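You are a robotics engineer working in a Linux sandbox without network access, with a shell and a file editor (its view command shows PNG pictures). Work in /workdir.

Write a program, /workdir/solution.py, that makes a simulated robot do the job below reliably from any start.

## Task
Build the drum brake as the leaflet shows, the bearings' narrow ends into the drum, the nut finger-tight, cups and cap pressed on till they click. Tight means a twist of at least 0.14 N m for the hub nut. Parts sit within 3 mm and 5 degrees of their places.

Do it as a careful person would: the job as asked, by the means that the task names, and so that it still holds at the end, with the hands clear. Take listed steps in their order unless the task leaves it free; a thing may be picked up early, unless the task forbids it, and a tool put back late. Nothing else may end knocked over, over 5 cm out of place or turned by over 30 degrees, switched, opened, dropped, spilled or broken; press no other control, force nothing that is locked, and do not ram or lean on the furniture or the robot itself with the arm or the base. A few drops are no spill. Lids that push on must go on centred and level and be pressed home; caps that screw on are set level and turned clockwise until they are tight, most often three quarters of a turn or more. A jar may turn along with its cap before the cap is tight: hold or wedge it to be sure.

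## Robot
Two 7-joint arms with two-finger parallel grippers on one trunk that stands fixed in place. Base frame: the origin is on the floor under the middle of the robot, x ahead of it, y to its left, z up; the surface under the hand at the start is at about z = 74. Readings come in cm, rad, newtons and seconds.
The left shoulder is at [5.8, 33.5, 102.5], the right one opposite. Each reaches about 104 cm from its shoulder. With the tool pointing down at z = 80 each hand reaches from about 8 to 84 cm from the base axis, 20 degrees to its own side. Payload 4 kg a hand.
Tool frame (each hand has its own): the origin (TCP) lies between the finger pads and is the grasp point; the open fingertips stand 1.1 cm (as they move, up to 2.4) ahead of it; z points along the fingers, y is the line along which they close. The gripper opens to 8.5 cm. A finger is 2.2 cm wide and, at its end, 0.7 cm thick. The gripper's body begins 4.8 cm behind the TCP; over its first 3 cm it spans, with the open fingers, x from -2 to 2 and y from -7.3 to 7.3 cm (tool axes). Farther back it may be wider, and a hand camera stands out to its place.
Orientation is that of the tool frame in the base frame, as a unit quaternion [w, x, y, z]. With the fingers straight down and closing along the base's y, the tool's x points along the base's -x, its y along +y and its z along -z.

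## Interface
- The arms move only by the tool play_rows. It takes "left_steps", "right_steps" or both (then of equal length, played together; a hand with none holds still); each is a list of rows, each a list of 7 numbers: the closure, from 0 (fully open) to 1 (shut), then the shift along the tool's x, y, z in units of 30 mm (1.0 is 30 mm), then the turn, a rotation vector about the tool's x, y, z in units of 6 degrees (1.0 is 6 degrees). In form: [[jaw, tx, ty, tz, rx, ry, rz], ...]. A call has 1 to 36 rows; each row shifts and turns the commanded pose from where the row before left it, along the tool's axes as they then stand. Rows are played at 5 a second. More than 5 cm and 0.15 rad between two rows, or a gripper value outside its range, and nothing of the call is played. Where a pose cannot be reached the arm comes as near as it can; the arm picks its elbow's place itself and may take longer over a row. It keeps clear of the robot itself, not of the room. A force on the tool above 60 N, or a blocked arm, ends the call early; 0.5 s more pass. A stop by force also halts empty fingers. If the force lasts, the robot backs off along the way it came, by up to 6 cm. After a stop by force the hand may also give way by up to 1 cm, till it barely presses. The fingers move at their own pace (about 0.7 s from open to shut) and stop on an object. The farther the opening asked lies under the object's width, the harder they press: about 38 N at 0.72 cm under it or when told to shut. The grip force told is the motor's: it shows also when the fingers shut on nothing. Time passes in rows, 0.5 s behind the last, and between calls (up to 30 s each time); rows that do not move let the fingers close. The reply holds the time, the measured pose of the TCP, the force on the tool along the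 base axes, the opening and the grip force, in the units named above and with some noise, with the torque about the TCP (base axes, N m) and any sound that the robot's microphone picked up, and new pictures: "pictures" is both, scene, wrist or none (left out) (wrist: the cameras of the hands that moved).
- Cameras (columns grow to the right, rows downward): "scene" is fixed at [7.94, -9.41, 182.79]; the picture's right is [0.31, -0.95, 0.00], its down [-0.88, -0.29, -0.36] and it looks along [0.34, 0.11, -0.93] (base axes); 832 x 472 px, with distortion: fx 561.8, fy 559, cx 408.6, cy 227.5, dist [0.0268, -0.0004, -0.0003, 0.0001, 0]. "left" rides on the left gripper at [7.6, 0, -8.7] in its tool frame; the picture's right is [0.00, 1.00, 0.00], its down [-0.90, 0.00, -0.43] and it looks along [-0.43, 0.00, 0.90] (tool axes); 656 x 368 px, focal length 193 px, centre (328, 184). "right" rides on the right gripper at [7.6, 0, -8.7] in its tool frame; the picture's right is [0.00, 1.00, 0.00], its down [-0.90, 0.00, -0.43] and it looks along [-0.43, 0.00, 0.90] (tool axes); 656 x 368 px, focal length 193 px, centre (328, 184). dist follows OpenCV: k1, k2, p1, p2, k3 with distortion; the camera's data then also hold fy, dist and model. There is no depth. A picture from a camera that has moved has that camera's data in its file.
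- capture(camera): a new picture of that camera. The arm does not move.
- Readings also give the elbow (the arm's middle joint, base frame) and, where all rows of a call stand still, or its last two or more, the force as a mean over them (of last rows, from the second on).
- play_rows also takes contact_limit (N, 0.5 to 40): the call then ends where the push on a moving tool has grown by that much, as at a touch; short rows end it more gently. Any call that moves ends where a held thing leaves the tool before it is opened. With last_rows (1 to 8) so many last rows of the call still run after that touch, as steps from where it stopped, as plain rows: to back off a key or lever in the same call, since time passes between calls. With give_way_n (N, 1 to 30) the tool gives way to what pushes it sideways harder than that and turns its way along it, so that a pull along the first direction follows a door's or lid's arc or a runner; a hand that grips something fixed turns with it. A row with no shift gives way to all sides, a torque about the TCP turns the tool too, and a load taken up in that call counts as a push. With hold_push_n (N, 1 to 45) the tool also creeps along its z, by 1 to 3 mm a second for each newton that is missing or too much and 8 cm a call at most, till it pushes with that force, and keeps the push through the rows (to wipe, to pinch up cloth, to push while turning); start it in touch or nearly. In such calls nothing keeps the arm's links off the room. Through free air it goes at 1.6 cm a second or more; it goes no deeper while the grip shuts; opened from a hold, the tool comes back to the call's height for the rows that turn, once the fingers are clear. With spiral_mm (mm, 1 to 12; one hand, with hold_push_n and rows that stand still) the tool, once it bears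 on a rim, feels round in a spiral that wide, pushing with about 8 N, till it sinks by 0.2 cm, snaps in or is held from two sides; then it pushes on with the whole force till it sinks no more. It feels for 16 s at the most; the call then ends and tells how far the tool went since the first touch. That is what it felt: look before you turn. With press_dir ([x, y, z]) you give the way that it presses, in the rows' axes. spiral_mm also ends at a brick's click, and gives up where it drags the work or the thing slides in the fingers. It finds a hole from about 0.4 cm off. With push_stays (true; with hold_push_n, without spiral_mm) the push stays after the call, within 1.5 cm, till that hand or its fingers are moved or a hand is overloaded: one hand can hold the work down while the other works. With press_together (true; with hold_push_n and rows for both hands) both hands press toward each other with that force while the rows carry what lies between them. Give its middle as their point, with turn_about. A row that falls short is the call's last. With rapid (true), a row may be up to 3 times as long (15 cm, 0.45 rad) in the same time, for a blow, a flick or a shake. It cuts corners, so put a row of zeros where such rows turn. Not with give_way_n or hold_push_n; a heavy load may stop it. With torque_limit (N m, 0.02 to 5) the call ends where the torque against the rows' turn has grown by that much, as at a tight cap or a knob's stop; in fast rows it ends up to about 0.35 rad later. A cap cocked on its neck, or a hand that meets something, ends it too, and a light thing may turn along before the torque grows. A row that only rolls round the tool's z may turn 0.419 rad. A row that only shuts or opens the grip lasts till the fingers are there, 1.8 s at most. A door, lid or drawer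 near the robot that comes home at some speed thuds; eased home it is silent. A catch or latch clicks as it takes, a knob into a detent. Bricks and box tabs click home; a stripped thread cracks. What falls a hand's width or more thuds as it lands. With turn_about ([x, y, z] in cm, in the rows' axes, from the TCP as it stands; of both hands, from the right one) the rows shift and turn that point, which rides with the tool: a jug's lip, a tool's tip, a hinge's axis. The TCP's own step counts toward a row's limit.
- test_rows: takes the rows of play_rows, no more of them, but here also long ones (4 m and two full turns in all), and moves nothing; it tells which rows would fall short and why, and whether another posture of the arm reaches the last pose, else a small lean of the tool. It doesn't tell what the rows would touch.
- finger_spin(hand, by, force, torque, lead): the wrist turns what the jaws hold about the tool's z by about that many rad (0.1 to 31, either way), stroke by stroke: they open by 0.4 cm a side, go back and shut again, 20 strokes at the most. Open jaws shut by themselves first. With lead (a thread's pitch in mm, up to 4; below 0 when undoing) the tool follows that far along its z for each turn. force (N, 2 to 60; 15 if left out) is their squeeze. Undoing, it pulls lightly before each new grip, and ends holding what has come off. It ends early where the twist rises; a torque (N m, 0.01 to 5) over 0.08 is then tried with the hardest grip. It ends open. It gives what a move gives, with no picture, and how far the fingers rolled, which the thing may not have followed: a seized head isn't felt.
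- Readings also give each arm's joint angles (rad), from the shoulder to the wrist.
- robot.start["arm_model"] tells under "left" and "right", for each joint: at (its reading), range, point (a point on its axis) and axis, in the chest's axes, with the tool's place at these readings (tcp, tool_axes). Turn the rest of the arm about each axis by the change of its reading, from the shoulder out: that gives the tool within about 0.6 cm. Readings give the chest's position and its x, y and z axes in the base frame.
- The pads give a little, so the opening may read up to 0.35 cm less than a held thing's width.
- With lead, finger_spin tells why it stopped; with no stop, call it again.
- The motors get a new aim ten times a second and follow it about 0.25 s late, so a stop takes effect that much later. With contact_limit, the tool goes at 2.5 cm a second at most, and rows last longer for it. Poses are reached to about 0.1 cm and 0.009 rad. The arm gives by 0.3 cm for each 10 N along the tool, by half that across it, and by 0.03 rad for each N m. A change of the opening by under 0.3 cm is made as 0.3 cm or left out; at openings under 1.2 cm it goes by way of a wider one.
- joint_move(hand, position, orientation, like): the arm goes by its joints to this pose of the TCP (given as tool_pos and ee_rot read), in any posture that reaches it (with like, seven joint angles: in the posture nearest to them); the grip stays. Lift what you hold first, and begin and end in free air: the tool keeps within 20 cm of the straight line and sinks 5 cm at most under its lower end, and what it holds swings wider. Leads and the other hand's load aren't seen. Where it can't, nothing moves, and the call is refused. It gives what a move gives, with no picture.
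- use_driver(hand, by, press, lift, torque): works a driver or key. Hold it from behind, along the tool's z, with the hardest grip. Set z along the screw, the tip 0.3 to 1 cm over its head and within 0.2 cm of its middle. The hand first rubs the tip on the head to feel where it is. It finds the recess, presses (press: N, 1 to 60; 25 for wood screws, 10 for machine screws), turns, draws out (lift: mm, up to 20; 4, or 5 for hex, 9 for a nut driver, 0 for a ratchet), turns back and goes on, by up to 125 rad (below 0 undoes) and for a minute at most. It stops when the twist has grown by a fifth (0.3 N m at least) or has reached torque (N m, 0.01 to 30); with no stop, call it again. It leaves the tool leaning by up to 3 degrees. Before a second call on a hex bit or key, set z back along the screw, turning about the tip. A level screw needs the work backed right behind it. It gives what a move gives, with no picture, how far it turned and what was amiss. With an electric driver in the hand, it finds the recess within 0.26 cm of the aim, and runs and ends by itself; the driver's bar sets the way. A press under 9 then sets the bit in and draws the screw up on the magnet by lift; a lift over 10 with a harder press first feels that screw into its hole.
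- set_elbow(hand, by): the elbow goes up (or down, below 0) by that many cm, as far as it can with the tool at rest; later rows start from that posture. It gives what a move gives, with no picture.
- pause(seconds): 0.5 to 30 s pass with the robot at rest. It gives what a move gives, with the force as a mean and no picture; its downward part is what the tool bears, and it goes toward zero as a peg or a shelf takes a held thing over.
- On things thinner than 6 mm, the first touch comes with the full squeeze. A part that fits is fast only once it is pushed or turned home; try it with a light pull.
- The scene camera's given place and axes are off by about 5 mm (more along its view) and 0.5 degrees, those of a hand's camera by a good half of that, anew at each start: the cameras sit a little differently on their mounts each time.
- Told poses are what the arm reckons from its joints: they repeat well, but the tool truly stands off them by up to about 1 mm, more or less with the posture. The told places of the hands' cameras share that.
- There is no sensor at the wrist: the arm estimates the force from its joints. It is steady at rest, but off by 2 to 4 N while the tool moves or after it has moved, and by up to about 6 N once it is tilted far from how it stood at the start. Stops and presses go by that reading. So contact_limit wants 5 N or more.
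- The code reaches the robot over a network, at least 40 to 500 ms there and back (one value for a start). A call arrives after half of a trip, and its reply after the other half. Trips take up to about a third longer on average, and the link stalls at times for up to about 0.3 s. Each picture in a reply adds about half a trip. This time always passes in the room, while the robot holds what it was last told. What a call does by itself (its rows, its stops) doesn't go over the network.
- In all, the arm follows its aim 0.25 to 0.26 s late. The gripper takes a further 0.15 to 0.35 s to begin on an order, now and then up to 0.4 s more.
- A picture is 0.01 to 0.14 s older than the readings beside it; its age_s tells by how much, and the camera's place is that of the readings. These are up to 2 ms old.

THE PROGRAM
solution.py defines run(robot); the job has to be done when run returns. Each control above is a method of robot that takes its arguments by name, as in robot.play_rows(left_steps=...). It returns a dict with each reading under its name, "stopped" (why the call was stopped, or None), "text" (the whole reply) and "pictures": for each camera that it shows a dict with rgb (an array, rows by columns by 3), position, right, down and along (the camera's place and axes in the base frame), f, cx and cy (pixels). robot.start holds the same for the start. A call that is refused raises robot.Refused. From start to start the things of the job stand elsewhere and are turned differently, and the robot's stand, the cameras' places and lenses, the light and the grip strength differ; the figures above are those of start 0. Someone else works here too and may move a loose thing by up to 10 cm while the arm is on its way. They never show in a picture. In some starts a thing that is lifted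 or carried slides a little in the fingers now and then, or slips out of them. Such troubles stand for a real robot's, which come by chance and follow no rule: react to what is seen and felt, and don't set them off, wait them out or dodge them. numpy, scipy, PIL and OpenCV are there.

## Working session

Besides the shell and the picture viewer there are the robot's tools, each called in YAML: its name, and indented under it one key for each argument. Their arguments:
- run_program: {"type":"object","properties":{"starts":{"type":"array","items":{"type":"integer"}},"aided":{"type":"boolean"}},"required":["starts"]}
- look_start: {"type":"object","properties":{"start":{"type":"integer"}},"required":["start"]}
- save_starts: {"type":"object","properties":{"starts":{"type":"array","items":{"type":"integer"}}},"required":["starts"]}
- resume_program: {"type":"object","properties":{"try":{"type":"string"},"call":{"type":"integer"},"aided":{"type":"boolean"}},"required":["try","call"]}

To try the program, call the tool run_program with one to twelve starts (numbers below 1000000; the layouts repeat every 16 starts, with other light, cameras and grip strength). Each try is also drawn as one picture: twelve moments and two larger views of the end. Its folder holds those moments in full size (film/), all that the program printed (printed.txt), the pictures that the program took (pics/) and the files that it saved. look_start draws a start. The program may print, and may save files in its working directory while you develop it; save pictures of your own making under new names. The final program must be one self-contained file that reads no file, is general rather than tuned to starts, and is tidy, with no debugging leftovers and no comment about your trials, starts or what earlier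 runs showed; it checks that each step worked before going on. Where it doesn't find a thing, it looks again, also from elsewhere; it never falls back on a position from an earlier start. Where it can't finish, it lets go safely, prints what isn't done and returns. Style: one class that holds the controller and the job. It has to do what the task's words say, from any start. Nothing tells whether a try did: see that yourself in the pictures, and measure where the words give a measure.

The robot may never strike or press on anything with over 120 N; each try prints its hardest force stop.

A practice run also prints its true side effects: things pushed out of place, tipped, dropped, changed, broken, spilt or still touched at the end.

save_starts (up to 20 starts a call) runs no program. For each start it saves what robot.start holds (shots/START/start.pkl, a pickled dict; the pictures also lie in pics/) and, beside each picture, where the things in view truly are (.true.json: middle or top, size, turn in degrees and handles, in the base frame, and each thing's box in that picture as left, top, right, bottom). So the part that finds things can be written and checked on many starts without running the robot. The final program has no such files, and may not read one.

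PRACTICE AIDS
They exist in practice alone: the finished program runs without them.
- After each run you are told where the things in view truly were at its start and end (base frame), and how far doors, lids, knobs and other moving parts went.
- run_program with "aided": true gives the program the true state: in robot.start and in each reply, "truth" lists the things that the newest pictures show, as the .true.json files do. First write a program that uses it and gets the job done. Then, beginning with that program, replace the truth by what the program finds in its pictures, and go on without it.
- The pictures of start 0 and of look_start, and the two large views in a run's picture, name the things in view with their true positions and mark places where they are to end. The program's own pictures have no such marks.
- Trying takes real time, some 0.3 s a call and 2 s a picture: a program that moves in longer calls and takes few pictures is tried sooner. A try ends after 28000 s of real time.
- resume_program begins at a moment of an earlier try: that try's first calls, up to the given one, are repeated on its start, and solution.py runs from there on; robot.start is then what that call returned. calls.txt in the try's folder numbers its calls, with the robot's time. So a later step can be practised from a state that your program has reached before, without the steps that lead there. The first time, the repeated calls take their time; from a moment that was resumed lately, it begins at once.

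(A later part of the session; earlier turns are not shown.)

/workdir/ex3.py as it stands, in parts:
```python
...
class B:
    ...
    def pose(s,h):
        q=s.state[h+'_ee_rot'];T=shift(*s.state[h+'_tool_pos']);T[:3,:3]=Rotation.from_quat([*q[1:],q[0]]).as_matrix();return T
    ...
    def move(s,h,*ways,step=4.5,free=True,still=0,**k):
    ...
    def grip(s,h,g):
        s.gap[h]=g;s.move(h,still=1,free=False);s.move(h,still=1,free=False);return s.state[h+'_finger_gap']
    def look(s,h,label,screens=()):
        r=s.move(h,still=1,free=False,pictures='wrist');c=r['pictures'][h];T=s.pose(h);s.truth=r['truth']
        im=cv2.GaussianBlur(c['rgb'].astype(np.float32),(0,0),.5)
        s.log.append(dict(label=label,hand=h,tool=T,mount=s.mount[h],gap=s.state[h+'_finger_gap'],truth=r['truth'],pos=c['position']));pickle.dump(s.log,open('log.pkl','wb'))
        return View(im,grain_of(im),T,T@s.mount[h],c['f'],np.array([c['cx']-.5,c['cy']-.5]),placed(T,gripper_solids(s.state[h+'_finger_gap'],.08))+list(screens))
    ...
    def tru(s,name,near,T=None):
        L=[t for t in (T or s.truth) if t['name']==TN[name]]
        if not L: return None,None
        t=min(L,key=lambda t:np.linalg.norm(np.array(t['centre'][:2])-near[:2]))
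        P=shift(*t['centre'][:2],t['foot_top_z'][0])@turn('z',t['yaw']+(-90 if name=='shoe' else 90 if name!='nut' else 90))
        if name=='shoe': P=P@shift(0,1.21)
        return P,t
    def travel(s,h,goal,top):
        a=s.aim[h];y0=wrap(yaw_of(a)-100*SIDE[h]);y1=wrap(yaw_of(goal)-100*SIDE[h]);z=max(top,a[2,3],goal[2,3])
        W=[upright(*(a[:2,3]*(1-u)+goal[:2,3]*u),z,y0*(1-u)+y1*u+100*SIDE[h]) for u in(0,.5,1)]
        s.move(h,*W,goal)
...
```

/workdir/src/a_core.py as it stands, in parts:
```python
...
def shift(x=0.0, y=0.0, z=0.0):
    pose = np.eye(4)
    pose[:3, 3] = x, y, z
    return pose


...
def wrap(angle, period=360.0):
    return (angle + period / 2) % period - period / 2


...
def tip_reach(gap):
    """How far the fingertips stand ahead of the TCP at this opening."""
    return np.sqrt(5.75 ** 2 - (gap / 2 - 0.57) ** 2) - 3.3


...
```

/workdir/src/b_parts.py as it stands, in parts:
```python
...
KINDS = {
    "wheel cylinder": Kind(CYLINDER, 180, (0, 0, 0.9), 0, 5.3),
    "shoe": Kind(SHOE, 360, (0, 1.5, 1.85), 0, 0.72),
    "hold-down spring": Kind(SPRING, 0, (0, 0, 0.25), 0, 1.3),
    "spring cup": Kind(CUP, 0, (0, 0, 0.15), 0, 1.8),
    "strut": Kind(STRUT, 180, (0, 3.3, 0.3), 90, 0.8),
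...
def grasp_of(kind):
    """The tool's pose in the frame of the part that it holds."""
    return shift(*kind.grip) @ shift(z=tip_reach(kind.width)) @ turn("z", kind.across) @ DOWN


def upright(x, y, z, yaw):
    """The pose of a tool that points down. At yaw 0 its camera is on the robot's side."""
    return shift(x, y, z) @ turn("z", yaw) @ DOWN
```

```bash
cd /workdir; cat > show.sh <<'E'
#!/bin/bash
# compact print of a run's output
sed -E "s/'name': '[a-z -]*', //; s/'size': \[[^]]*\], //; s/'centre': //; s/, 'foot_top_z'//; s/([0-9]\.[0-9]{2})[0-9]+/\1/g; s/ +/ /g; s/\[ /[/g; s/ \]/]/g; s/'//g; s/, /,/g" runs/$1*/printed.txt
E
chmod +x show.sh; ./show.sh 004 | grep -v -E "seen-truth|down-seen|lifted F|open F|aligned" | cut -c1-230 | sed -n 1,75p
```

```text
cal left 0.50 0.69 [8.05 -0.00 -8.89 -20.02 -20.09 88.37] [54.05 3.06 79.05 0. 0. 0.05] [-0.01 0.01 0.00 -0.00 -0.01 0.02 0.03 0.00 0.01 -0.02 0.01 -0.06 0.02 -0.02 0.02]
cal right 0.50 0.70 [7.86 0.11 -9.06 -19.62 -19.58 88.16] [53.93 3.02 78.91 0. 0. 0.09] [-0.03 -0.02 -0.01 -0.01 -0.00 -0.01 0.02 0.01 0.03 0.01 -0.01 -0.01 0.00 0.02 0.01]
PICK wheel cylinder right
 gripped F [0.1,0.3,0.6] M [-0.11,0.16,0.08] gap 5.32 35.7 part-seat [0.00 -0.00 0.00 0. 0. -0.25] t 56.4
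 lifted change [-0.00 -0.00 -0.00 -0.01 0.26 -0.24] sup 0.59 {[39.5,-9.4,77.3],yaw: -76.0,tilt: 0: [75.5,79.1]}
 hover change [-0.02 -0.00 0.00 0.05 0.64 0.16] sup 0.61 {[60.4,3.0,81.8],yaw: -90.0,tilt: 0: [80.0,83.6]}
 plate change [-0.02 -0.00 -0.01 -0. 0. 0.01] sup 0.77
 >> stopped in row 12 (right hand): the force on the tool changed by as much as was asked; the commanded pose now lies on the rows line,as far along as the tool got ["stopped in row 12 (right hand): the force on the tool changed b
 lowered F [-0.6,0.3,0.6] M [-0.09,0.01,0.09] gap 5.32 36.3 part-seat [0.01 0.02 0.12 0.05 -0.03 -0.10] t 67.9
 truth {[60.4,3.0,80.8],yaw: -90.0,tilt: 1: [79.0,82.6]}
 RESULT [-0.02 0.04 0.07 -0.45 1.97 -0.24] sup 0.58 seat [60.34 3.03 78.91] {[60.4,3.0,80.8],yaw: -90.0,tilt: 0: [79.0,82.6]}
PICK shoe left
 gripped F [1.1,-2.0,-0.2] M [0.09,0.24,0.24] gap 0.77 37.8 part-seat [0.00 -0.00 -0.00 0. 0. 0.01] t 89.0
 lifted change [0.03 -0.00 0. -0.12 0.08 1.13] sup 0.75 {[54.0,18.6,77.0],yaw: 87.0,tilt: 0: [75.5,78.5]}
 >> stopped in row 5 (left hand): the held thing left the tool; the commanded pose is now the measured one [stopped in row 5 (left hand): the held thing left the tool; the commanded pose is now the measured one] [stopped in row 5 
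 hover change [0.05 0.07 0.00 -0.09 -0.37 0.66] sup 0.04 {[55.7,20.2,75.5],yaw: 105.0,tilt: 0: [74.0,77.0]}
 plate change [0.05 -0.00 -0.13 0. -0. -0.01] sup 0.68
 lowered F [0.4,0.9,-0.1] M [-0.18,0.04,0.16] gap 0.0 30.3 part-seat [-0.04 0.04 -0.23 -0.09 0.06 -0.12] t 100.8
 truth {[55.7,20.2,75.5],yaw: 105.0,tilt: 0: [74.0,77.0]}
 RESULT [0.03 0.01 -0.20 0.06 0.89 1.08] sup 0.05 seat [54.04 10.06 79.05] {[55.7,20.2,75.5],yaw: 105.0,tilt: 0: [74.0,77.0]}
PICK shoe left
 gripped F [0.7,-0.6,1.9] M [0.11,0.49,-0.01] gap 0.77 37.9 part-seat [-0.01 0.01 -0.00 0. 0. 0.21] t 116.2
 lifted change [-0.05 0.05 -0.00 0.20 0.31 -0.3] sup 0.74 {[51.7,31.4,77.0],yaw: 73.0,tilt: 0: [75.5,78.5]}
 hover change [-0.00 0.00 0.01 -0.01 0.04 -0.01] sup 0.68 {[54.1,-2.8,84.2],yaw: -90.0,tilt: 0: [82.6,85.7]}
 plate change [-0.01 0.01 -0.09 -0. 0. 0.03] sup 0.69
 >> stopped in row 17 (left hand): the force on the tool changed by as much as was asked; the commanded pose now lies on the rows line,as far along as the tool got ["stopped in row 17 (left hand): the force on the tool changed by 
 lowered F [0.9,-1.8,0.7] M [0.32,0.25,0.31] gap 0.77 37.8 part-seat [-0.04 0.01 1.06 -0.02 0.09 -0.08] t 131.6
 truth {[54.0,-2.8,81.5],yaw: -90.0,tilt: 0: [80.0,83.0]}
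 >> stopped in row 5 (left hand): it sank and bears again,or is held from two sides; the commanded pose is now the measured one [the left tool went since the first touch: [-0.15,0.02,0.02],stopped in row 5 (left hand): it sank and
 spiral F [2.2,-1.1,-3.3] M [0.11,0.37,0.07] gap 0.77 37.2 part-seat [0.04 0.05 1.03 0.66 0.89 0.83] t 138.9
 truth {[53.9,-2.8,81.5],yaw: -89.0,tilt: 1: [79.9,83.1]}
 RESULT [-0.05 0.06 -0.00 -0.24 0.48 -0.95] sup 0.82 seat [54.05 -3.93 79.05] {[54.1,-2.9,80.5],yaw: -91.0,tilt: 0: [79.0,82.0]}
PICK hold-down spring left
 gripped F [-0.3,-2.4,1.5] M [0.33,-0.11,0.27] gap 1.36 37.9 part-seat [-0.04 -0.02 -0. -0. 0. -0.] t 157.7
 lifted change [0.01 0.05 -0.00 0.02 -0.13 0.] sup 0.51 {[39.8,8.2,76.1],yaw: -81.0,tilt: 0: [75.5,76.6]}
 hover change [0.02 0.01 -0.00 -0.07 -0.17 -0.] sup 0.56 {[54.0,-4.0,83.7],yaw: 9.0,tilt: 0: [83.1,84.2]}
 plate change [0.01 -0.07 -0.01 -0. 0. 0.00] sup 0.63
 >> stopped in row 13 (left hand): the force on the tool changed by as much as was asked; the commanded pose now lies on the rows line,as far along as the tool got ["stopped in row 13 (left hand): the force on the tool changed by 
 lowered F [-0.4,-2.6,0.4] M [0.4,0.04,0.08] gap 1.36 38.0 part-seat [-0.04 -0.06 1.04 -0.07 -0.06 -0.14] t 169.9
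 truth {[54.1,-4.1,82.3],yaw: 9.0,tilt: 0: [81.8,82.9]}
 >> stopped in row 5 (left hand): it sank and bears again,or is held from two sides; the commanded pose is now the measured one [the left tool went since the first touch: [0.01,0.38,-1.05],stopped in row 5 (left hand): it sank and
 spiral F [0.4,-0.8,1.3] M [0.03,0.25,0.1] gap 1.36 38.0 part-seat [0.31 -0.09 -0.01 -0.07 -0.06 -0.14] t 176.6
 truth {[54.1,-3.8,81.3],yaw: 12.0,tilt: 0: [80.7,81.8]}
 RESULT [-0.00 -0.10 -0.04 -0.04 0.05 -0.] sup 0.48 seat [54.05 -3.93 80.70] {[54.1,-3.8,81.3],yaw: 13.0,tilt: 0: [80.7,81.8]}
PICK hold-down spring left
 gripped F [1.2,-0.5,2.3] M [-0.07,0.18,0.14] gap 1.41 37.3 part-seat [-0.04 -0.01 -0.00 0. -0. 0.] t 192.1
 lifted change [0.01 -0.04 -0. 0.03 -0.40 -0.] sup 0.60 {[34.3,6.8,76.1],yaw: -65.0,tilt: 0: [75.5,76.6]}
 hover change [0.00 0.00 -0. -0.12 -0.33 -0.] sup 0.57 {[54.1,10.0,83.7],yaw: -35.0,tilt: 1: [83.2,84.3]}
 plate change [-0.01 0.02 -0.06 0. 0. -0.04] sup 0.74
 lowered F [1.9,-3.2,1.5] M [0.35,0.26,0.15] gap 1.41 37.3 part-seat [-0.07 -0.03 -0.30 0.09 0.09 -0.01] t 204.1
 truth {[54.1,9.9,80.9],yaw: -35.0,tilt: 1: [80.4,81.5]}
 RESULT [-0.01 0.01 -0.11 -0.17 0.03 -0.] sup -0.10 seat [54.04 10.06 80.70] {[54.1,9.9,79.6],yaw: -33.0,tilt: 0: [79.0,80.1]}
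PICK spring cup left
 gripped F [-0.9,1.2,1.4] M [-0.31,-0.16,0.39] gap 1.67 30.8 part-seat [-0.00 -0.02 0.00 0. -0. 0.] t 220.0
 lifted change [0.00 -0.05 0.00 -0.01 0.04 0.] sup 0.52 {[42.9,-2.1,75.9],yaw: -55.0,tilt: 0: [75.5,76.3]}
 hover change [0.00 -0.00 0.00 -0.00 -0.37 -0.] sup 0.78 {[54.0,-4.0,83.5],yaw: 25.0,tilt: 0: [83.0,83.9]}
 plate change [0.03 -0.07 -0.00 0. 0. -0.00] sup 0.60
 >> stopped in row 16 (left hand): the force on the tool changed by as much as was asked; the commanded pose now lies on the rows line,as far along as the tool got ["stopped in row 16 (left hand): the force on the tool changed by 
 lowered F [1.2,-1.8,0.6] M [0.34,0.05,0.13] gap 1.67 30.7 part-seat [0.05 0.00 0.25 0.00 0.06 -0.09] t 232.8
 truth {[54.0,-4.0,82.4],yaw: 24.0,tilt: 0: [82.0,82.8]}
 >> stopped in row 5 (left hand): it sank and bears again,or is held from two sides; the commanded pose is now the measured one [the left tool went since the first touch: [-0.11,0.08,0.02],stopped in row 5 (left hand): it sank and
 spiral F [0.4,-1.7,3.1] M [0.12,-0.11,0.11] gap 1.67 31.3 part-seat [0.08 0.05 0.25 -1.37 0.79 -0.09] t 240.3
 truth {[54.0,-4.0,82.4],yaw: 24.0,tilt: 1: [82.0,82.8]}
 push 15 F [-2.0,0.1,14.3] M [0.13,-0.02,0.11] gap 1.67 31.1 part-seat [0.03 -0.01 0.20 -1.45 1.03 -0.09] t 243.3
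 push 30 F [-5.9,4.0,29.5] M [0.11,0.4,0.15] gap 1.65 31.0 part-seat [-0.01 -0.02 -0.06 -1.29 1.36 -0.09] t 245.5
 eased F [-2.5,-0.1,15.9] M [0.23,0.11,0.3] gap 1.65 30.9 part-seat [-0.00 -0.03 -0.08 -1.70 0.95 -0.09] t 246.4
 off aim [-0.09 0.09 1.78 0. -0.32 0.00]
 RESULT [0.00 -0.03 0.23 0.24 -0.77 0.] sup 0.72 seat [54.05 -3.93 81.75] {[54.0,-4.0,82.4],yaw: 23.0,tilt: 0: [82.0,82.8]}
PICK spring cup left
 gripped F [0.1,-1.1,1.0] M [0.28,-0.07,0.36] gap 1.76 33.9 part-seat [-0.02 -0.00 0.00 -0. -0. 0.] t 261.1
 lifted change [-0.00 0.07 0.00 -0.05 0.08 -0.] sup 0.59 {[39.8,-15.5,75.9],yaw: -89.0,tilt: 0: [75.5,76.3]}
 hover change [0.00 -0.00 0.00 0.05 -0.37 0.] sup 0.80 {[54.0,10.0,83.4],yaw: -9.0,tilt: 0: [83.0,83.8]}
 plate change [-0.00 0.01 -0.04 0. 0. -0.04] sup 0.72
 >> stopped in row 15 (left hand): the force on the tool changed by as much as was asked; the commanded pose now lies on the rows line,as far along as the tool got ["stopped in row 15 (left hand): the force on the tool changed by 
 lowered F [0.3,-1.8,1.3] M [0.15,-0.07,0.21] gap 1.76 33.4 part-seat [-0.02 -0.01 0.28 0.34 -0.07 0.11] t 273.1
```

```bash
cd /workdir; ./show.sh 004 | grep -v -E "seen-truth|down-seen|open F|aligned|lifted change|plate change" | sed -E 's/; the commanded pose.*//' | cut -c1-200 | awk '/PICK spring cup/{n++} n>=2' | sed -n 6,82p; grep -h ">>" runs/004*/printed.txt | tail -3 | cut -c1-900; grep -ci click runs/004*/printed.txt
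```

```text
 lowered F [0.3,-1.8,1.3] M [0.15,-0.07,0.21] gap 1.76 33.4 part-seat [-0.02 -0.01 0.28 0.34 -0.07 0.11] t 273.1
 truth {[54.0,10.0,82.4],yaw: -9.0,tilt: 1: [82.0,82.8]}
 >> stopped in row 5 (left hand): it sank and bears again,or is held from two sides
 spiral F [0.9,-2.8,0.5] M [0.46,0.13,0.08] gap 1.76 33.0 part-seat [-0.00 0.04 0.26 -0.87 0.33 0.19] t 280.6
 truth {[54.0,10.0,82.4],yaw: -11.0,tilt: 1: [82.0,82.8]}
 push 15 F [-0.5,-1.4,15.9] M [0.45,0.4,0.38] gap 1.67 30.2 part-seat [-0.06 -0.07 0.08 -1.35 0.49 0.19] t 283.7
 push 30 F [0.0,-1.0,14.5] M [0.1,0.34,0.15] gap 1.65 28.8 part-seat [-0.21 -0.11 -2.76 -1.43 0.41 0.11] t 285.9
 eased F [1.2,-2.5,2.1] M [0.05,-0.11,0.19] gap 1.61 27.4 part-seat [-0.14 -0.02 -2.75 -1.35 0.49 0.11] t 286.8
 off aim [-0.24 0.07 0.83 -0.64 0.16 -0.00]
 RESULT [0.02 0.05 0.30 -0.03 -0.51 -0.] sup 0.79 seat [54.04 10.06 81.75] {[54.0,10.0,82.4],yaw: -22.0,tilt: 0: [82.0,82.8]}
PICK strut left
 gripped F [1.1,-0.6,2.1] M [0.12,0.17,0.11] gap 0.88 37.5 part-seat [0.01 -0.01 -0.00 -0. 0. -0.10] t 300.9
 lifted F [1.1,0.1,-2.5] M [0.12,0.18,-0.06] gap 0.88 37.9 part-seat [0.04 0.06 1.48 0.06 0.04 -0.07] t 302.9
 hover change [0.00 -0.00 0.00 0.04 0.92 0.03] sup 0.69 {[58.1,3.0,83.2],yaw: -90.0,tilt: 1: [82.4,84.0]}
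 lowered F [1.7,-2.7,3.4] M [0.4,0.37,0.43] gap 0.88 37.6 part-seat [0.06 -0.06 -0.02 -0.27 -0.33 0.08] t 313.0
 truth {[58.1,2.9,81.4],yaw: -90.0,tilt: 3: [80.3,82.4]}
 RESULT [0.03 -0.08 0.00 2.01 -2.89 -1.02] sup 0.58 seat [58.10 3.06 80.60] {[58.1,3.0,80.9],yaw: -92.0,tilt: 16: [78.9,82.8]}
PICK return spring left
 gripped F [0.3,-0.6,3.7] M [0.1,-0.12,0.14] gap 1.21 37.8 part-seat [0.01 0.00 0.01 0. 0. 0.00] t 328.0
 lifted F [0.4,-1.9,0.6] M [0.12,0.1,-0.05] gap 1.21 37.9 part-seat [-0.01 0.01 1.50 0.33 -0.01 -0.28] t 330.0
 hover change [0.00 0.00 0.01 -0.18 -0.04 0.05] sup 0.68 {[49.9,3.0,83.1],yaw: -90.0,tilt: 0: [82.4,83.7]}
 lowered F [2.5,-1.6,-1.0] M [0.01,0.23,0.24] gap 1.21 38.7 part-seat [0.08 0.01 0.45 0.15 0.10 -0.02] t 339.2
 truth {[50.0,3.0,81.6],yaw: -90.0,tilt: 0: [81.0,82.2]}
 RESULT [-0.03 -0.05 0.02 -2.46 -0.25 0.74] sup 0.50 seat [50.00 3.06 80.60] {[49.9,3.0,80.7],yaw: -89.0,tilt: 16: [78.9,82.4]}
PICK large bearing right
 gripped F [-0.2,-1.8,8.1] M [0.11,0.16,0.14] gap 4.31 37.2 part-seat [0.02 0.01 0.00 -0. -0. 0.] t 359.8
 lifted F [0.9,-0.7,-0.8] M [0.01,0.25,0.0] gap 4.11 31.8 part-seat [-0.21 0.02 1.25 0.11 1.08 -0.11] t 361.9
 hover change [-0.16 -0.01 -0.00 0.18 0.72 -0.] sup 0.28 {[54.2,2.9,88.7],yaw: -75.0,tilt: 2: [87.9,89.5]}
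 >> stopped in row 29 (right hand): the force on the tool changed by as much as was asked
 lowered F [0.7,-0.7,1.0] M [0.01,0.13,0.14] gap 3.87 18.3 part-seat [-0.00 -0.02 2.3 -0.14 -0.01 -0.05] t 374.2
 truth {[54.2,3.0,82.3],yaw: -75.0,tilt: 7: [81.2,83.4]}
 >> stopped in row 5 (right hand): the held thing left the tool
 spiral F [2.2,-0.1,1.8] M [-0.09,-0.07,0.03] gap 3.96 17.5 part-seat [-0.34 0.03 1.88 0.18 -0.13 0.63] t 388.1
 truth {[54.0,3.0,82.1],yaw: -75.0,tilt: 3: [81.2,83.0]}
 RESULT [0.03 0.03 -0.06 0.05 -0.48 0.] sup 0.25 seat [53.93 3.02 80.11] {[54.0,3.0,82.1],yaw: -75.0,tilt: 2: [81.2,83.0]}
PICK drum right
 gripped F [1.0,2.7,0.6] M [-0.33,0.01,-0.19] gap 5.61 37.3 part-seat [0.01 -0.01 0.01 0. 0. -0.03] t 403.4
 off aim [0.25 -0.21 1.09 -0.04 0.4 -0.18]
 lifted F [0.4,-0.5,-23.8] M [-0.14,0.04,0.02] gap 5.61 36.8 part-seat [-0.01 -0.18 0.46 -0.98 -1.18 -0.35] t 405.4
 >> stopped in row 7 (right hand): the held thing left the tool
 hover change [-0.00 -0.01 0.00 -0.02 -0.04 0.30] sup 0.04 {[56.0,-21.6,77.3],yaw: -87.0,tilt: 0: [74.0,80.7]}
 lowered F [0.2,0.6,-0.2] M [-0.27,0.16,0.15] gap 4.6 0.1 part-seat [0.01 -0.08 -0.21 0.01 0.03 0.18] t 420.3
 truth {[56.0,-21.6,77.3],yaw: -87.0,tilt: 0: [74.0,80.7]}
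 RESULT [-0.00 0.02 -0.03 -0.26 0.33 -1.14] sup 0.03 seat [53.93 3.02 79.21] {[56.0,-21.6,77.3],yaw: -87.0,tilt: 0: [74.0,80.7]}
PICK small bearing right
 gripped F [1.1,-0.7,2.6] M [0.01,0.12,0.13] gap 3.92 33.8 part-seat [0.02 -0.03 0. 0. -0. -0.] t 435.9
 lifted F [0.1,-0.6,-0.5] M [0.06,0.0,0.14] gap 3.92 33.8 part-seat [-0.00 0.00 1.43 -0.22 0.16 0.11] t 437.9
 hover change [0.00 0.01 -0.00 -0.02 -0.31 -0.] sup 0.55 {[54.0,3.1,89.4],yaw: -88.0,tilt: 0: [88.8,90.1]}
 >> stopped in row 12 (right hand): the force on the tool changed by as much as was asked
 lowered F [0.4,-2.6,-0.7] M [0.37,-0.05,0.08] gap 3.92 33.7 part-seat [0.04 0.02 3.14 -0.01 0.31 0.02] t 446.9
 truth {[54.0,3.0,88.4],yaw: -88.0,tilt: 0: [87.8,89.1]}
 RESULT [0.01 -0.03 -0.09 0.50 0.78 -0.] sup 0.11 seat [53.93 3.02 84.61] {[54.0,3.0,88.4],yaw: -88.0,tilt: 0: [87.8,89.1]}
PICK washer right
 gripped F [0.8,1.7,1.0] M [-0.29,0.23,0.12] gap 3.61 36.7 part-seat [0.01 -0.01 -0.00 -0. 0. 0.] t 462.7
 lifted F [-0.5,-0.3,1.4] M [-0.05,0.03,0.04] gap 3.61 37.3 part-seat [0.01 0.02 1.44 -0.06 0.11 -0.] t 464.8
 off aim [0.02 0.16 -0.35 0.06 -0.26 0.13]
 off aim [-0.00 0.14 -0.34 -0.16 -0.14 -0.43]
 hover change [0. -0.01 -0.00 -0.01 0.20 0.] sup 0.53 {[54.0,3.2,89.2],yaw: -83.0,tilt: 0: [89.0,89.3]}
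 lowered F [1.6,1.0,13.3] M [0.0,0.05,0.09] gap 3.56 36.1 part-seat [0.08 0.01 -0.06 0.26 -0.51 -0.02] t 475.7
 truth {[54.0,3.0,85.9],yaw: -83.0,tilt: 2: [85.7,86.1]}
 off aim [0.14 -0.36 0.91 0.53 0.29 0.02]
 RESULT [-0.02 -0.03 -0.07 0.48 -0.62 -0.] sup 0.55 seat [53.93 3.02 85.81] {[54.0,3.0,85.9],yaw: -82.0,tilt: 2: [85.6,86.1]}
PICK nut right
 gripped F [0.0,-1.8,0.8] M [0.07,0.02,0.09] gap 2.4 33.2 part-seat [0.03 0.01 0.00 0. 0. -0.26] t 492.4
 lifted F [0.6,-0.7,0.3] M [-0.09,0.18,0.06] gap 2.4 33.5 part-seat [-0.03 0.18 1.51 0.05 -0.15 -0.49] t 494.4
 hover change [-0.00 0.00 -0.00 -0.05 0.01 0.29] sup 0.54 {[54.0,3.0,89.3],yaw: -90.0,tilt: 0: [88.7,90.0]}
 >> stopped in row 13 (right hand): the force on the tool changed by as much as was asked
 lowered F [1.7,-0.5,1.2] M [0.03,0.12,0.14] gap 2.4 33.4 part-seat [0.06 -0.01 1.04 0.00 0.23 -0.14] t 504.1
 truth {[54.0,3.0,87.8],yaw: -90.0,tilt: 0: [87.2,88.5]}
 >> None [fingers rolled: 17.97,strokes: 6] [fingers rolled,strokes]
 spun F [0.4,-0.4,0.3] M [-0.02,0.07,0.08] gap 3.72 0.0 part-seat [0.16 0.08 0.62 -0.28 -0.55 49.24] t 570.5
{[54.0,3.0,87.4],yaw: -41.0,tilt: 0: [86.7,88.0]}
 >> None [fingers rolled: 12.74,strokes: 5] [fingers rolled,strokes]
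 spun F [1.1,-1.4,0.4] M [0.13,0.18,0.07] gap 3.72 0.0 part-seat [0.14 0.05 0.28 -0.64 -0.06 39.11] t 630.6
{[54.0,3.0,87.1],yaw: -51.0,tilt: 0: [86.4,87.7]}
 >> the twist at the wrist rose to the torque asked for [fingers rolled: 6.94,strokes: 5,stopped: the twist at the wrist rose to the torque asked for] [fingers rolled,strokes]
 spun F [0.9,-1.4,0.8] M [0.04,0.18,-0.05] gap 3.63 0.0 part-seat [0.09 -0.12 0.12 0.03 -0.38 -121.22] t 682.6
   >> None ['fingers rolled: 17.977', 'strokes: 6'] ['fingers rolled', 'strokes']
   >> None ['fingers rolled: 12.741', 'strokes: 5'] ['fingers rolled', 'strokes']
   >> the twist at the wrist rose to the torque asked for ['fingers rolled: 6.946', 'strokes: 5', 'stopped: the twist at the wrist rose to the torque asked for'] ['fingers rolled', 'strokes']
0
```

```bash
cd /workdir
cat > ex4.py <<'E'
def run(robot):
    s=B(robot);R='right'
    P,t=s.tru('large bearing',np.zeros(3));s.seat=P
    s.gap[R]=6
    for tips,cmd,dy in ((.15,0,0),(.15,0,15),(0.0,0,0),(0.05,4.35,0),(0.05,4.35,15),(.15,0,7)):
        yaw=wrap(t['yaw'],90)+dy
        G=upright(*P[:2,3],74+tips+tip_reach(4.45),yaw)
        s.travel(R,shift(z=2)@G,0);s.move(R,(G,.5));g=s.grip(R,cmd);print('LB',tips,cmd,dy,'z',s.pose(R)[2,3]-G[2,3],g,s.state['right_grip_force'],s.state['right_wrist_force'])
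        s.move(R,(shift(z=1.2)@G,.4));o=[s.state['right_finger_gap']]
        for i in range(4): s.move(R,still=4,free=False);o.append(s.state['right_finger_gap'])
        s.look(R,'lb');print('   ',o,s.state['right_grip_force'],s.tru('large bearing',np.zeros(3))[1])
        s.grip(R,6);s.look(R,'lb');P,t=s.tru('large bearing',np.zeros(3))
    P,t=s.tru('drum',np.zeros(3),s.truth0);s.gap[R]=7.5;G=P@grasp_of(KINDS['drum'])
    s.travel(R,shift(z=4)@G,88);s.look(R,'d');P,t=s.tru('drum',np.zeros(3));G=P@grasp_of(KINDS['drum']);s.move(R,shift(z=3)@G,(G,.5),contact_limit=10);print('DRUM',s.grip(R,0),s.state['right_grip_force'])
    def rep(n):
        s.look(R,'d');t=s.tru('drum',np.zeros(3))[1];print('  ',n,'tool',round(s.pose(R)[2,3]-G[2,3],2),'drum',round(t['centre'][2]-77.33,2),t['tilt'],s.state['right_wrist_force'],s.state['right_finger_gap'],s.state['right_grip_force'],s.state['time_s'])
    s.move(R,(shift(z=2.5)@G,.3),free=False);rep('lift')
    s.move(R,still=20,free=False);rep('wait')
    for st in (.5,1,2,4):
        s.move(R,(shift(z=6.5)@G,st),free=False);rep(f'up {st}')
        if s.state['right_finger_gap']<5: break
        s.move(R,(shift(z=2.5)@G,st),free=False)
    s.move(R,(shift(z=.2)@G,.3),free=False) if s.state['right_finger_gap']>5 else 0
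    s.grip(R,7.5);s.move(R,shift(z=8)@G)
E
cat src/a_core.py src/b_parts.py ex3.py ex4.py > solution.py
```

```text
(no output)
```

run_program:
  starts: [0,1,2,3]
  aided: true

```text
start 0: the program ran to its end; ended at 124 s after 92 calls; force stops 0; side effects: none; picture: runs/005_start0/film.png
truly, at the start (base frame, cm): wheel cylinder middle [39.5, -9.4, 75.8], turned -76.0 degrees; lined shoe middle [54.0, 18.6, 75.5], turned 86.0 degrees; hold-down spring middle [39.8, 8.1, 74.5], turned -81.0 degrees; lined shoe middle [51.7, 31.3, 75.5], turned 73.0 degrees; hold-down spring middle [34.3, 6.8, 74.5], turned -65.0 degrees; adjuster strut middle [32.0, 27.8, 74.8], turned -109.0 degrees; return spring middle [39.4, 19.0, 74.6], turned -86.0 degrees; large bearing middle [33.4, -22.0, 74.7], turned -86.0 degrees; hub drum middle [55.9, -21.2, 77.3], turned -87.0 degrees; small bearing middle [40.6, -24.5, 74.6], turned -88.0 degrees; thrust washer middle [41.4, -38.0, 75.3], turned -117.0 degrees; spring cup middle [43.0, -2.0, 74.4], turned -60.0 degrees; spring cup middle [39.9, -15.6, 74.4], turned -88.0 degrees; hub nut middle [34.8, -32.0, 74.6], turned -75.0 degrees; grease cap middle [52.3, -41.2, 75.9], turned -101.0 degrees; washer rest middle [41.4, -38.0, 74.6], turned -117.0 degrees
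truly, at the end (base frame, cm): wheel cylinder middle [39.5, -9.4, 75.8], turned -76.0 degrees; lined shoe middle [54.0, 18.6, 75.5], turned 86.0 degrees; hold-down spring middle [39.8, 8.1, 74.5], turned -81.0 degrees; lined shoe middle [51.7, 31.3, 75.5], turned 73.0 degrees; hold-down spring middle [34.3, 6.8, 74.5], turned -65.0 degrees; adjuster strut middle [32.0, 27.8, 74.8], turned -109.0 degrees; return spring middle [39.4, 19.0, 74.6], turned -86.0 degrees; large bearing middle [33.5, -22.0, 74.7], turned -93.0 degrees; hub drum middle [55.7, -21.4, 77.3], turned -86.0 degrees; small bearing middle [40.6, -24.5, 74.6], turned -88.0 degrees; thrust washer middle [41.4, -38.0, 75.3], turned -117.0 degrees; spring cup middle [43.0, -2.0, 74.4], turned -60.0 degrees; spring cup middle [39.9, -15.6, 74.4], turned -88.0 degrees; hub nut middle [34.8, -32.0, 74.6], turned -75.0 degrees; grease cap middle [52.3, -41.2, 75.9], turned -101.0 degrees; washer rest middle [41.4, -38.0, 74.6], turned -117.0 degrees
LB 0.15 0 0 z -0.04667549434320506 4.49 37.4 [0.8, -1.0, -1.5]
    [4.49, 4.49, 4.49, 4.49, 4.49] 37.7 {'name': 'large bearing', 'centre': [33.4, -22.0, 76.0], 'size': [4.6, 4.6, 1.5], 'yaw': -86.0, 'tilt': 0, 'foot_top_z': [75.3, 76.8]}
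LB 0.15 0 15 z 0.013324505656797214 4.31 37.0 [0.5, 0.1, -0.2]
    [4.31, 4.31, 4.31, 4.31, 4.31] 37.1 {'name': 'large bearing', 'centre': [33.5, -22.0, 76.0], 'size': [4.6, 4.6, 1.5], 'yaw': -86.0, 'tilt': 0, 'foot_top_z': [75.2, 76.7]}
LB 0.0 0 0 z -0.006675494343198807 4.51 37.1 [0.7, 0.0, 1.5]
    [4.51, 4.51, 4.51, 4.51, 4.51] 38.0 {'name': 'large bearing', 'centre': [33.5, -22.0, 76.0], 'size': [4.6, 4.6, 1.5], 'yaw': -85.0, 'tilt': 0, 'foot_top_z': [75.2, 76.7]}
LB 0.05 4.35 0 z -0.036675494343199944 4.51 17.9 [0.6, -0.3, 1.0]
    [4.51, 4.51, 4.51, 4.51, 4.51] 17.0 {'name': 'large bearing', 'centre': [33.6, -22.0, 76.0], 'size': [4.6, 4.6, 1.5], 'yaw': -86.0, 'tilt': 0, 'foot_top_z': [75.2, 76.7]}
LB 0.05 4.35 15 z 0.003324505656806309 4.36 0.3 [0.4, -0.1, 0.5]
    [4.36, 4.36, 4.36, 4.36, 4.36] 0.0 {'name': 'large bearing', 'centre': [33.5, -22.0, 74.7], 'size': [4.6, 4.6, 1.5], 'yaw': -85.0, 'tilt': 0, 'foot_top_z': [74.0, 75.5]}
LB 0.15 0 7 z 0.2633245056567972 4.2 37.3 [-0.9, -1.1, 7.9]
    [4.2, 4.2, 4.2, 4.2, 4.2] 38.3 {'name': 'large bearing', 'centre': [33.5, -22.0, 75.6], 'size': [4.6, 4.6, 1.5], 'yaw': -93.0, 'tilt': 0, 'foot_top_z': [74.9, 76.4]}
DRUM 5.61 37.7
   >> stopped in row 9 (right hand): the held thing left the tool; the commanded pose is now the measured one ['stopped in row 9 (right hand): the held thing left the tool; the commanded pose is now the measured one'] ['stopped in row 9 (right hand)']
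   lift tool 2.53 drum -0.03 0 [1.0, -0.1, 1.0] 0.0 29.1 111.5
   wait tool 2.53 drum -0.03 0 [1.0, -0.1, 0.9] 0.0 28.6 117.0
   up 0.5 tool 6.48 drum -0.03 0 [-0.4, -0.2, -0.1] 0.0 28.8 120.0

start 1: the program ran to its end; ended at 165 s after 103 calls; force stops 0; side effects: none; picture: runs/005_start1/film.png
truly, at the start (base frame, cm): wheel cylinder middle [30.6, -11.4, 75.8], turned -92.0 degrees; lined shoe middle [50.7, 18.7, 75.5], turned 121.0 degrees; hold-down spring middle [40.1, 17.2, 74.5], turned -85.0 degrees; lined shoe middle [67.6, 31.9, 75.5], turned 78.0 degrees; hold-down spring middle [42.6, 7.7, 74.5], turned -122.0 degrees; adjuster strut middle [33.5, 20.4, 74.8], turned -83.0 degrees; return spring middle [47.3, 35.6, 74.6], turned -90.0 degrees; large bearing middle [33.8, -21.2, 74.7], turned -98.0 degrees; hub drum middle [49.9, -17.3, 77.3], turned -98.0 degrees; small bearing middle [35.1, -29.4, 74.6], turned -86.0 degrees; thrust washer middle [50.2, -36.0, 75.3], turned -89.0 degrees; spring cup middle [39.0, 7.0, 74.4], turned -86.0 degrees; spring cup middle [37.3, 0.9, 74.4], turned -123.0 degrees; hub nut middle [45.0, -35.0, 74.6], turned -125.0 degrees; grease cap middle [60.7, -40.5, 75.9], turned -61.0 degrees; washer rest middle [50.2, -36.0, 74.6], turned -89.0 degrees
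truly, at the end (base frame, cm): wheel cylinder middle [30.6, -11.4, 75.8], turned -92.0 degrees; lined shoe middle [50.7, 18.7, 75.5], turned 121.0 degrees; hold-down spring middle [40.1, 17.2, 74.5], turned -85.0 degrees; lined shoe middle [67.6, 31.9, 75.5], turned 78.0 degrees; hold-down spring middle [42.6, 7.7, 74.5], turned -122.0 degrees; adjuster strut middle [33.5, 20.4, 74.8], turned -83.0 degrees; return spring middle [47.3, 35.6, 74.6], turned -90.0 degrees; large bearing middle [33.6, -21.2, 74.7], turned -103.0 degrees; hub drum middle [49.9, -17.3, 77.3], turned -98.0 degrees; small bearing middle [35.1, -29.4, 74.6], turned -86.0 degrees; thrust washer middle [50.2, -36.0, 75.3], turned -89.0 degrees; spring cup middle [39.0, 7.0, 74.4], turned -86.0 degrees; spring cup middle [37.3, 0.9, 74.4], turned -123.0 degrees; hub nut middle [45.0, -35.0, 74.6], turned -125.0 degrees; grease cap middle [60.7, -40.5, 75.9], turned -61.0 degrees; washer rest middle [50.2, -36.0, 74.6], turned -89.0 degrees
LB 0.15 0 0 z 0.033324505656793235 4.44 31.0 [-0.6, -0.1, 1.7]
    [4.44, 4.44, 4.44, 4.44, 4.44] 30.4 {'name': 'large bearing', 'centre': [33.8, -21.2, 75.9], 'size': [4.6, 4.6, 1.5], 'yaw': -98.0, 'tilt': 0, 'foot_top_z': [75.1, 76.7]}
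LB 0.15 0 15 z 0.0033245056567920983 4.32 30.8 [-2.7, 0.8, 0.6]
    [4.32, 4.32, 4.32, 4.32, 4.32] 30.9 {'name': 'large bearing', 'centre': [33.7, -21.2, 75.9], 'size': [4.6, 4.6, 1.5], 'yaw': -99.0, 'tilt': 0, 'foot_top_z': [75.2, 76.7]}
LB 0.0 0 0 z 0.0033245056567920983 4.51 30.6 [-1.8, -0.6, 2.0]
    [4.51, 4.51, 4.51, 4.51, 4.51] 30.7 {'name': 'large bearing', 'centre': [33.7, -21.2, 75.9], 'size': [4.6, 4.6, 1.5], 'yaw': -100.0, 'tilt': 0, 'foot_top_z': [75.2, 76.7]}
LB 0.05 4.35 0 z 0.003324505656806309 4.49 17.2 [-2.5, 0.8, 3.0]
    [4.49, 4.49, 4.49, 4.49, 4.49] 17.4 {'name': 'large bearing', 'centre': [33.7, -21.2, 75.9], 'size': [4.6, 4.6, 1.5], 'yaw': -99.0, 'tilt': 0, 'foot_top_z': [75.2, 76.7]}
LB 0.05 4.35 15 z -0.016675494343203923 4.37 1.0 [-3.1, 1.4, 0.2]
    [4.32, 4.32, 4.32, 4.32, 4.32] 0.0 {'name': 'large bearing', 'centre': [33.7, -21.2, 74.7], 'size': [4.6, 4.6, 1.5], 'yaw': -100.0, 'tilt': 0, 'foot_top_z': [74.0, 75.5]}
LB 0.15 0 7 z -0.016675494343203923 4.44 31.1 [-0.2, 0.1, 2.1]
    [4.44, 4.44, 4.44, 4.44, 4.44] 31.2 {'name': 'large bearing', 'centre': [33.6, -21.2, 76.0], 'size': [4.6, 4.6, 1.5], 'yaw': -100.0, 'tilt': 0, 'foot_top_z': [75.2, 76.7]}
DRUM 5.59 30.5
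   lift tool 2.52 drum 2.37 0 [0.3, 0.1, -24.3] 5.59 31.0 133.1
   wait tool 2.51 drum 2.37 0 [0.2, 0.1, -24.3] 5.59 31.0 139.2
   up 0.5 tool 6.52 drum 6.37 0 [-1.4, -0.5, -25.7] 5.59 30.7 142.9
   up 1 tool 6.51 drum 6.37 0 [-1.5, -0.7, -23.8] 5.59 30.5 148.4
   up 2 tool 6.49 drum 6.37 0 [-1.4, 0.0, -24.0] 5.59 30.8 152.6
   up 4 tool 6.53 drum 6.37 0 [-1.2, 1.0, -23.9] 5.59 30.1 156.3

start 2: the program ran to its end; ended at 171 s after 103 calls; force stops 0; side effects: none; picture: runs/005_start2/film.png
truly, at the start (base frame, cm): wheel cylinder middle [30.8, -12.2, 75.8], turned -83.0 degrees; lined shoe middle [60.2, 15.6, 75.5], turned 85.0 degrees; hold-down spring middle [44.0, 11.4, 74.5], turned -55.0 degrees; lined shoe middle [52.8, 28.4, 75.5], turned 59.0 degrees; hold-down spring middle [34.1, 9.3, 74.5], turned -123.0 degrees; adjuster strut middle [31.3, 26.4, 74.8], turned -99.0 degrees; return spring middle [39.2, 29.7, 74.6], turned -78.0 degrees; large bearing middle [38.4, -21.5, 74.7], turned -60.0 degrees; hub drum middle [54.3, -17.0, 77.3], turned -96.0 degrees; small bearing middle [31.4, -19.2, 74.6], turned -95.0 degrees; thrust washer middle [39.9, -41.5, 75.3], turned -65.0 degrees; spring cup middle [41.1, 2.9, 74.4], turned -120.0 degrees; spring cup middle [40.5, 8.8, 74.4], turned -83.0 degrees; hub nut middle [38.9, -31.7, 74.6], turned -112.0 degrees; grease cap middle [64.6, -40.9, 75.9], turned -112.0 degrees
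truly, at the end (base frame, cm): wheel cylinder middle [30.8, -12.2, 75.8], turned -83.0 degrees; lined shoe middle [60.2, 15.6, 75.5], turned 85.0 degrees; hold-down spring middle [44.0, 11.4, 74.5], turned -55.0 degrees; lined shoe middle [52.8, 28.4, 75.5], turned 59.0 degrees; hold-down spring middle [34.1, 9.3, 74.5], turned -123.0 degrees; adjuster strut middle [31.3, 26.4, 74.8], turned -99.0 degrees; return spring middle [39.2, 29.7, 74.6], turned -78.0 degrees; large bearing middle [41.8, -26.7, 74.7], turned -63.0 degrees; hub drum middle [54.3, -17.0, 77.3], turned -96.0 degrees; small bearing middle [31.4, -19.2, 74.6], turned -95.0 degrees; thrust washer middle [39.9, -41.5, 75.3], turned -65.0 degrees; spring cup middle [41.1, 2.9, 74.4], turned -120.0 degrees; spring cup middle [40.5, 8.8, 74.4], turned -83.0 degrees; hub nut middle [38.9, -31.7, 74.6], turned -112.0 degrees; grease cap middle [64.6, -40.9, 75.9], turned -112.0 degrees; washer rest middle [39.9, -41.5, 74.6], turned -65.0 degrees
   off aim [-0.007 -0.027 -0.393  0.502 -0.103  0.093]
LB 0.15 0 0 z 0.06332450565679437 0.0 31.1 [-0.8, -0.8, -0.1]
   off aim [-0.047  0.042  0.307 -0.613  0.073  0.093]
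    [0.0, 0.0, 0.0, 0.0, 0.0] 31.2 {'name': 'large bearing', 'centre': [41.8, -26.6, 74.7], 'size': [4.6, 4.6, 1.5], 'yaw': -54.0, 'tilt': 0, 'foot_top_z': [74.0, 75.5]}
LB 0.15 0 15 z -0.056675494343210175 4.35 38.4 [0.6, -2.4, -0.4]
    [4.35, 4.35, 4.35, 4.35, 4.35] 38.0 {'name': 'large bearing', 'centre': [41.7, -26.6, 76.0], 'size': [4.6, 4.6, 1.5], 'yaw': -54.0, 'tilt': 0, 'foot_top_z': [75.3, 76.8]}
LB 0.0 0 0 z -0.016675494343203923 4.51 38.8 [-1.4, -1.9, 2.0]
    [4.51, 4.51, 4.51, 4.51, 4.51] 38.6 {'name': 'large bearing', 'centre': [41.7, -26.6, 76.0], 'size': [4.6, 4.6, 1.5], 'yaw': -54.0, 'tilt': 0, 'foot_top_z': [75.2, 76.7]}
LB 0.05 4.35 0 z -0.006675494343198807 4.51 18.1 [0.5, -2.7, 0.2]
    [4.51, 4.51, 4.51, 4.51, 4.51] 18.6 {'name': 'large bearing', 'centre': [41.8, -26.5, 75.9], 'size': [4.6, 4.6, 1.5], 'yaw': -55.0, 'tilt': 0, 'foot_top_z': [75.2, 76.7]}
LB 0.05 4.35 15 z -0.006675494343198807 4.35 0.4 [0.2, -1.6, 2.2]
    [4.35, 4.35, 4.35, 4.35, 4.35] 0.0 {'name': 'large bearing', 'centre': [41.8, -26.6, 74.7], 'size': [4.6, 4.6, 1.5], 'yaw': -55.0, 'tilt': 0, 'foot_top_z': [74.0, 75.5]}
LB 0.15 0 7 z 0.36332450565679153 4.16 38.3 [0.3, -0.2, 14.1]
    [4.16, 4.16, 4.16, 4.16, 4.16] 37.7 {'name': 'large bearing', 'centre': [41.7, -26.6, 75.6], 'size': [4.6, 4.6, 1.5], 'yaw': -63.0, 'tilt': 0, 'foot_top_z': [74.8, 76.3]}
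DRUM 5.6 38.5
   lift tool 2.53 drum 2.37 0 [1.4, -3.3, -24.6] 5.6 39.4 138.4
   wait tool 2.52 drum 2.37 0 [1.5, -3.6, -24.5] 5.6 38.9 144.6
   up 0.5 tool 6.55 drum 6.37 0 [-2.2, -1.3, -24.4] 5.6 39.0 148.3
   up 1 tool 6.51 drum 6.37 0 [1.4, -2.1, -26.0] 5.6 38.7 153.8
   up 2 tool 6.53 drum 6.47 0 [0.6, -1.7, -26.0] 5.6 38.5 158.0
   up 4 tool 6.5 drum 6.37 0 [-0.6, -2.6, -25.9] 5.6 38.8 161.6

start 3: the program ran to its end; ended at 127 s after 92 calls; force stops 0; side effects: none; picture: runs/005_start3/film.png
truly, at the start (base frame, cm): wheel cylinder middle [41.4, -19.8, 75.8], turned -58.0 degrees; lined shoe middle [64.8, 21.0, 75.5], turned 83.0 degrees; hold-down spring middle [36.1, 2.7, 74.5], turned -81.0 degrees; lined shoe middle [52.6, 33.4, 75.5], turned 106.0 degrees; hold-down spring middle [31.9, -5.6, 74.5], turned -88.0 degrees; adjuster strut middle [35.0, 24.7, 74.8], turned -84.0 degrees; return spring middle [39.6, 16.0, 74.6], turned -97.0 degrees; large bearing middle [41.3, -28.5, 74.7], turned -103.0 degrees; hub drum middle [62.2, -20.5, 77.3], turned -85.0 degrees; small bearing middle [34.2, -26.5, 74.6], turned -90.0 degrees; thrust washer middle [50.7, -35.0, 75.3], turned -66.0 degrees; spring cup middle [39.3, -13.6, 74.4], turned -93.0 degrees; spring cup middle [43.9, -7.3, 74.4], turned -66.0 degrees; hub nut middle [37.2, -34.5, 74.6], turned -117.0 degrees; grease cap middle [67.8, -37.4, 75.9], turned -83.0 degrees; washer rest middle [50.7, -35.0, 74.6], turned -66.0 degrees
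truly, at the end (base frame, cm): wheel cylinder middle [41.4, -19.8, 75.8], turned -58.0 degrees; lined shoe middle [64.8, 21.0, 75.5], turned 83.0 degrees; hold-down spring middle [36.1, 2.7, 74.5], turned -81.0 degrees; lined shoe middle [52.6, 33.4, 75.5], turned 106.0 degrees; hold-down spring middle [31.9, -5.6, 74.5], turned -88.0 degrees; adjuster strut middle [35.0, 24.7, 74.8], turned -84.0 degrees; return spring middle [39.6, 16.0, 74.6], turned -97.0 degrees; large bearing middle [41.3, -28.5, 74.7], turned -106.0 degrees; hub drum middle [60.6, -20.4, 77.3], turned -87.0 degrees; small bearing middle [34.2, -26.5, 74.6], turned -90.0 degrees; thrust washer middle [50.7, -35.0, 75.3], turned -66.0 degrees; spring cup middle [39.3, -13.6, 74.4], turned -93.0 degrees; spring cup middle [43.9, -7.3, 74.4], turned -66.0 degrees; hub nut middle [37.2, -34.5, 74.6], turned -117.0 degrees; grease cap middle [67.8, -37.4, 75.9], turned -83.0 degrees; washer rest middle [50.7, -35.0, 74.6], turned -66.0 degrees
LB 0.15 0 0 z -0.006675494343213018 4.48 36.0 [0.6, -0.5, 0.4]
    [4.48, 4.48, 4.48, 4.48, 4.48] 36.2 {'name': 'large bearing', 'centre': [41.3, -28.5, 75.9], 'size': [4.6, 4.6, 1.5], 'yaw': -103.0, 'tilt': 0, 'foot_top_z': [75.1, 76.6]}
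LB 0.15 0 15 z -0.056675494343210175 4.36 35.6 [-0.1, -0.5, 1.4]
    [4.36, 4.36, 4.36, 4.36, 4.36] 35.4 {'name': 'large bearing', 'centre': [41.3, -28.5, 75.9], 'size': [4.6, 4.6, 1.5], 'yaw': -103.0, 'tilt': 0, 'foot_top_z': [75.2, 76.7]}
LB 0.0 0 0 z 0.0033245056567920983 4.52 35.4 [0.8, -0.9, 0.6]
    [4.52, 4.52, 4.52, 4.52, 4.52] 35.5 {'name': 'large bearing', 'centre': [41.3, -28.5, 75.9], 'size': [4.6, 4.6, 1.5], 'yaw': -103.0, 'tilt': 0, 'foot_top_z': [75.2, 76.7]}
LB 0.05 4.35 0 z -0.026675494343194828 4.52 20.7 [-1.0, -0.6, 1.5]
    [4.52, 4.52, 4.52, 4.52, 4.52] 20.3 {'name': 'large bearing', 'centre': [41.3, -28.5, 76.0], 'size': [4.6, 4.6, 1.5], 'yaw': -103.0, 'tilt': 0, 'foot_top_z': [75.2, 76.7]}
LB 0.05 4.35 15 z 0.003324505656806309 4.36 0.5 [-0.6, -0.8, 1.3]
    [4.36, 4.36, 4.36, 4.36, 4.36] 0.0 {'name': 'large bearing', 'centre': [41.4, -28.5, 74.7], 'size': [4.6, 4.6, 1.5], 'yaw': -103.0, 'tilt': 0, 'foot_top_z': [74.0, 75.5]}
LB 0.15 0 7 z 0.0033245056567920983 4.44 35.2 [-0.7, 0.0, 0.8]
    [4.44, 4.44, 4.44, 4.44, 4.44] 35.9 {'name': 'large bearing', 'centre': [41.3, -28.5, 75.9], 'size': [4.6, 4.6, 1.5], 'yaw': -103.0, 'tilt': 0, 'foot_top_z': [75.1, 76.6]}
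DRUM 5.6 36.2
   lift tool 0.52 drum 0.07 0 [-0.4, -1.3, -23.0] 5.6 35.6 114.5
   wait tool 0.52 drum 0.07 0 [-0.7, -1.3, -22.8] 5.6 35.6 120.1
   >> stopped in row 8 (right hand): the held thing left the tool; the commanded pose is now the measured one ['stopped in row 8 (right hand): the held thing left the tool; the commanded pose is now the measured one'] ['stopped in row 8 (right hand)']
   up 0.5 tool 6.54 drum -0.03 0 [0.5, -1.1, 0.7] 0.0 28.9 123.5
```

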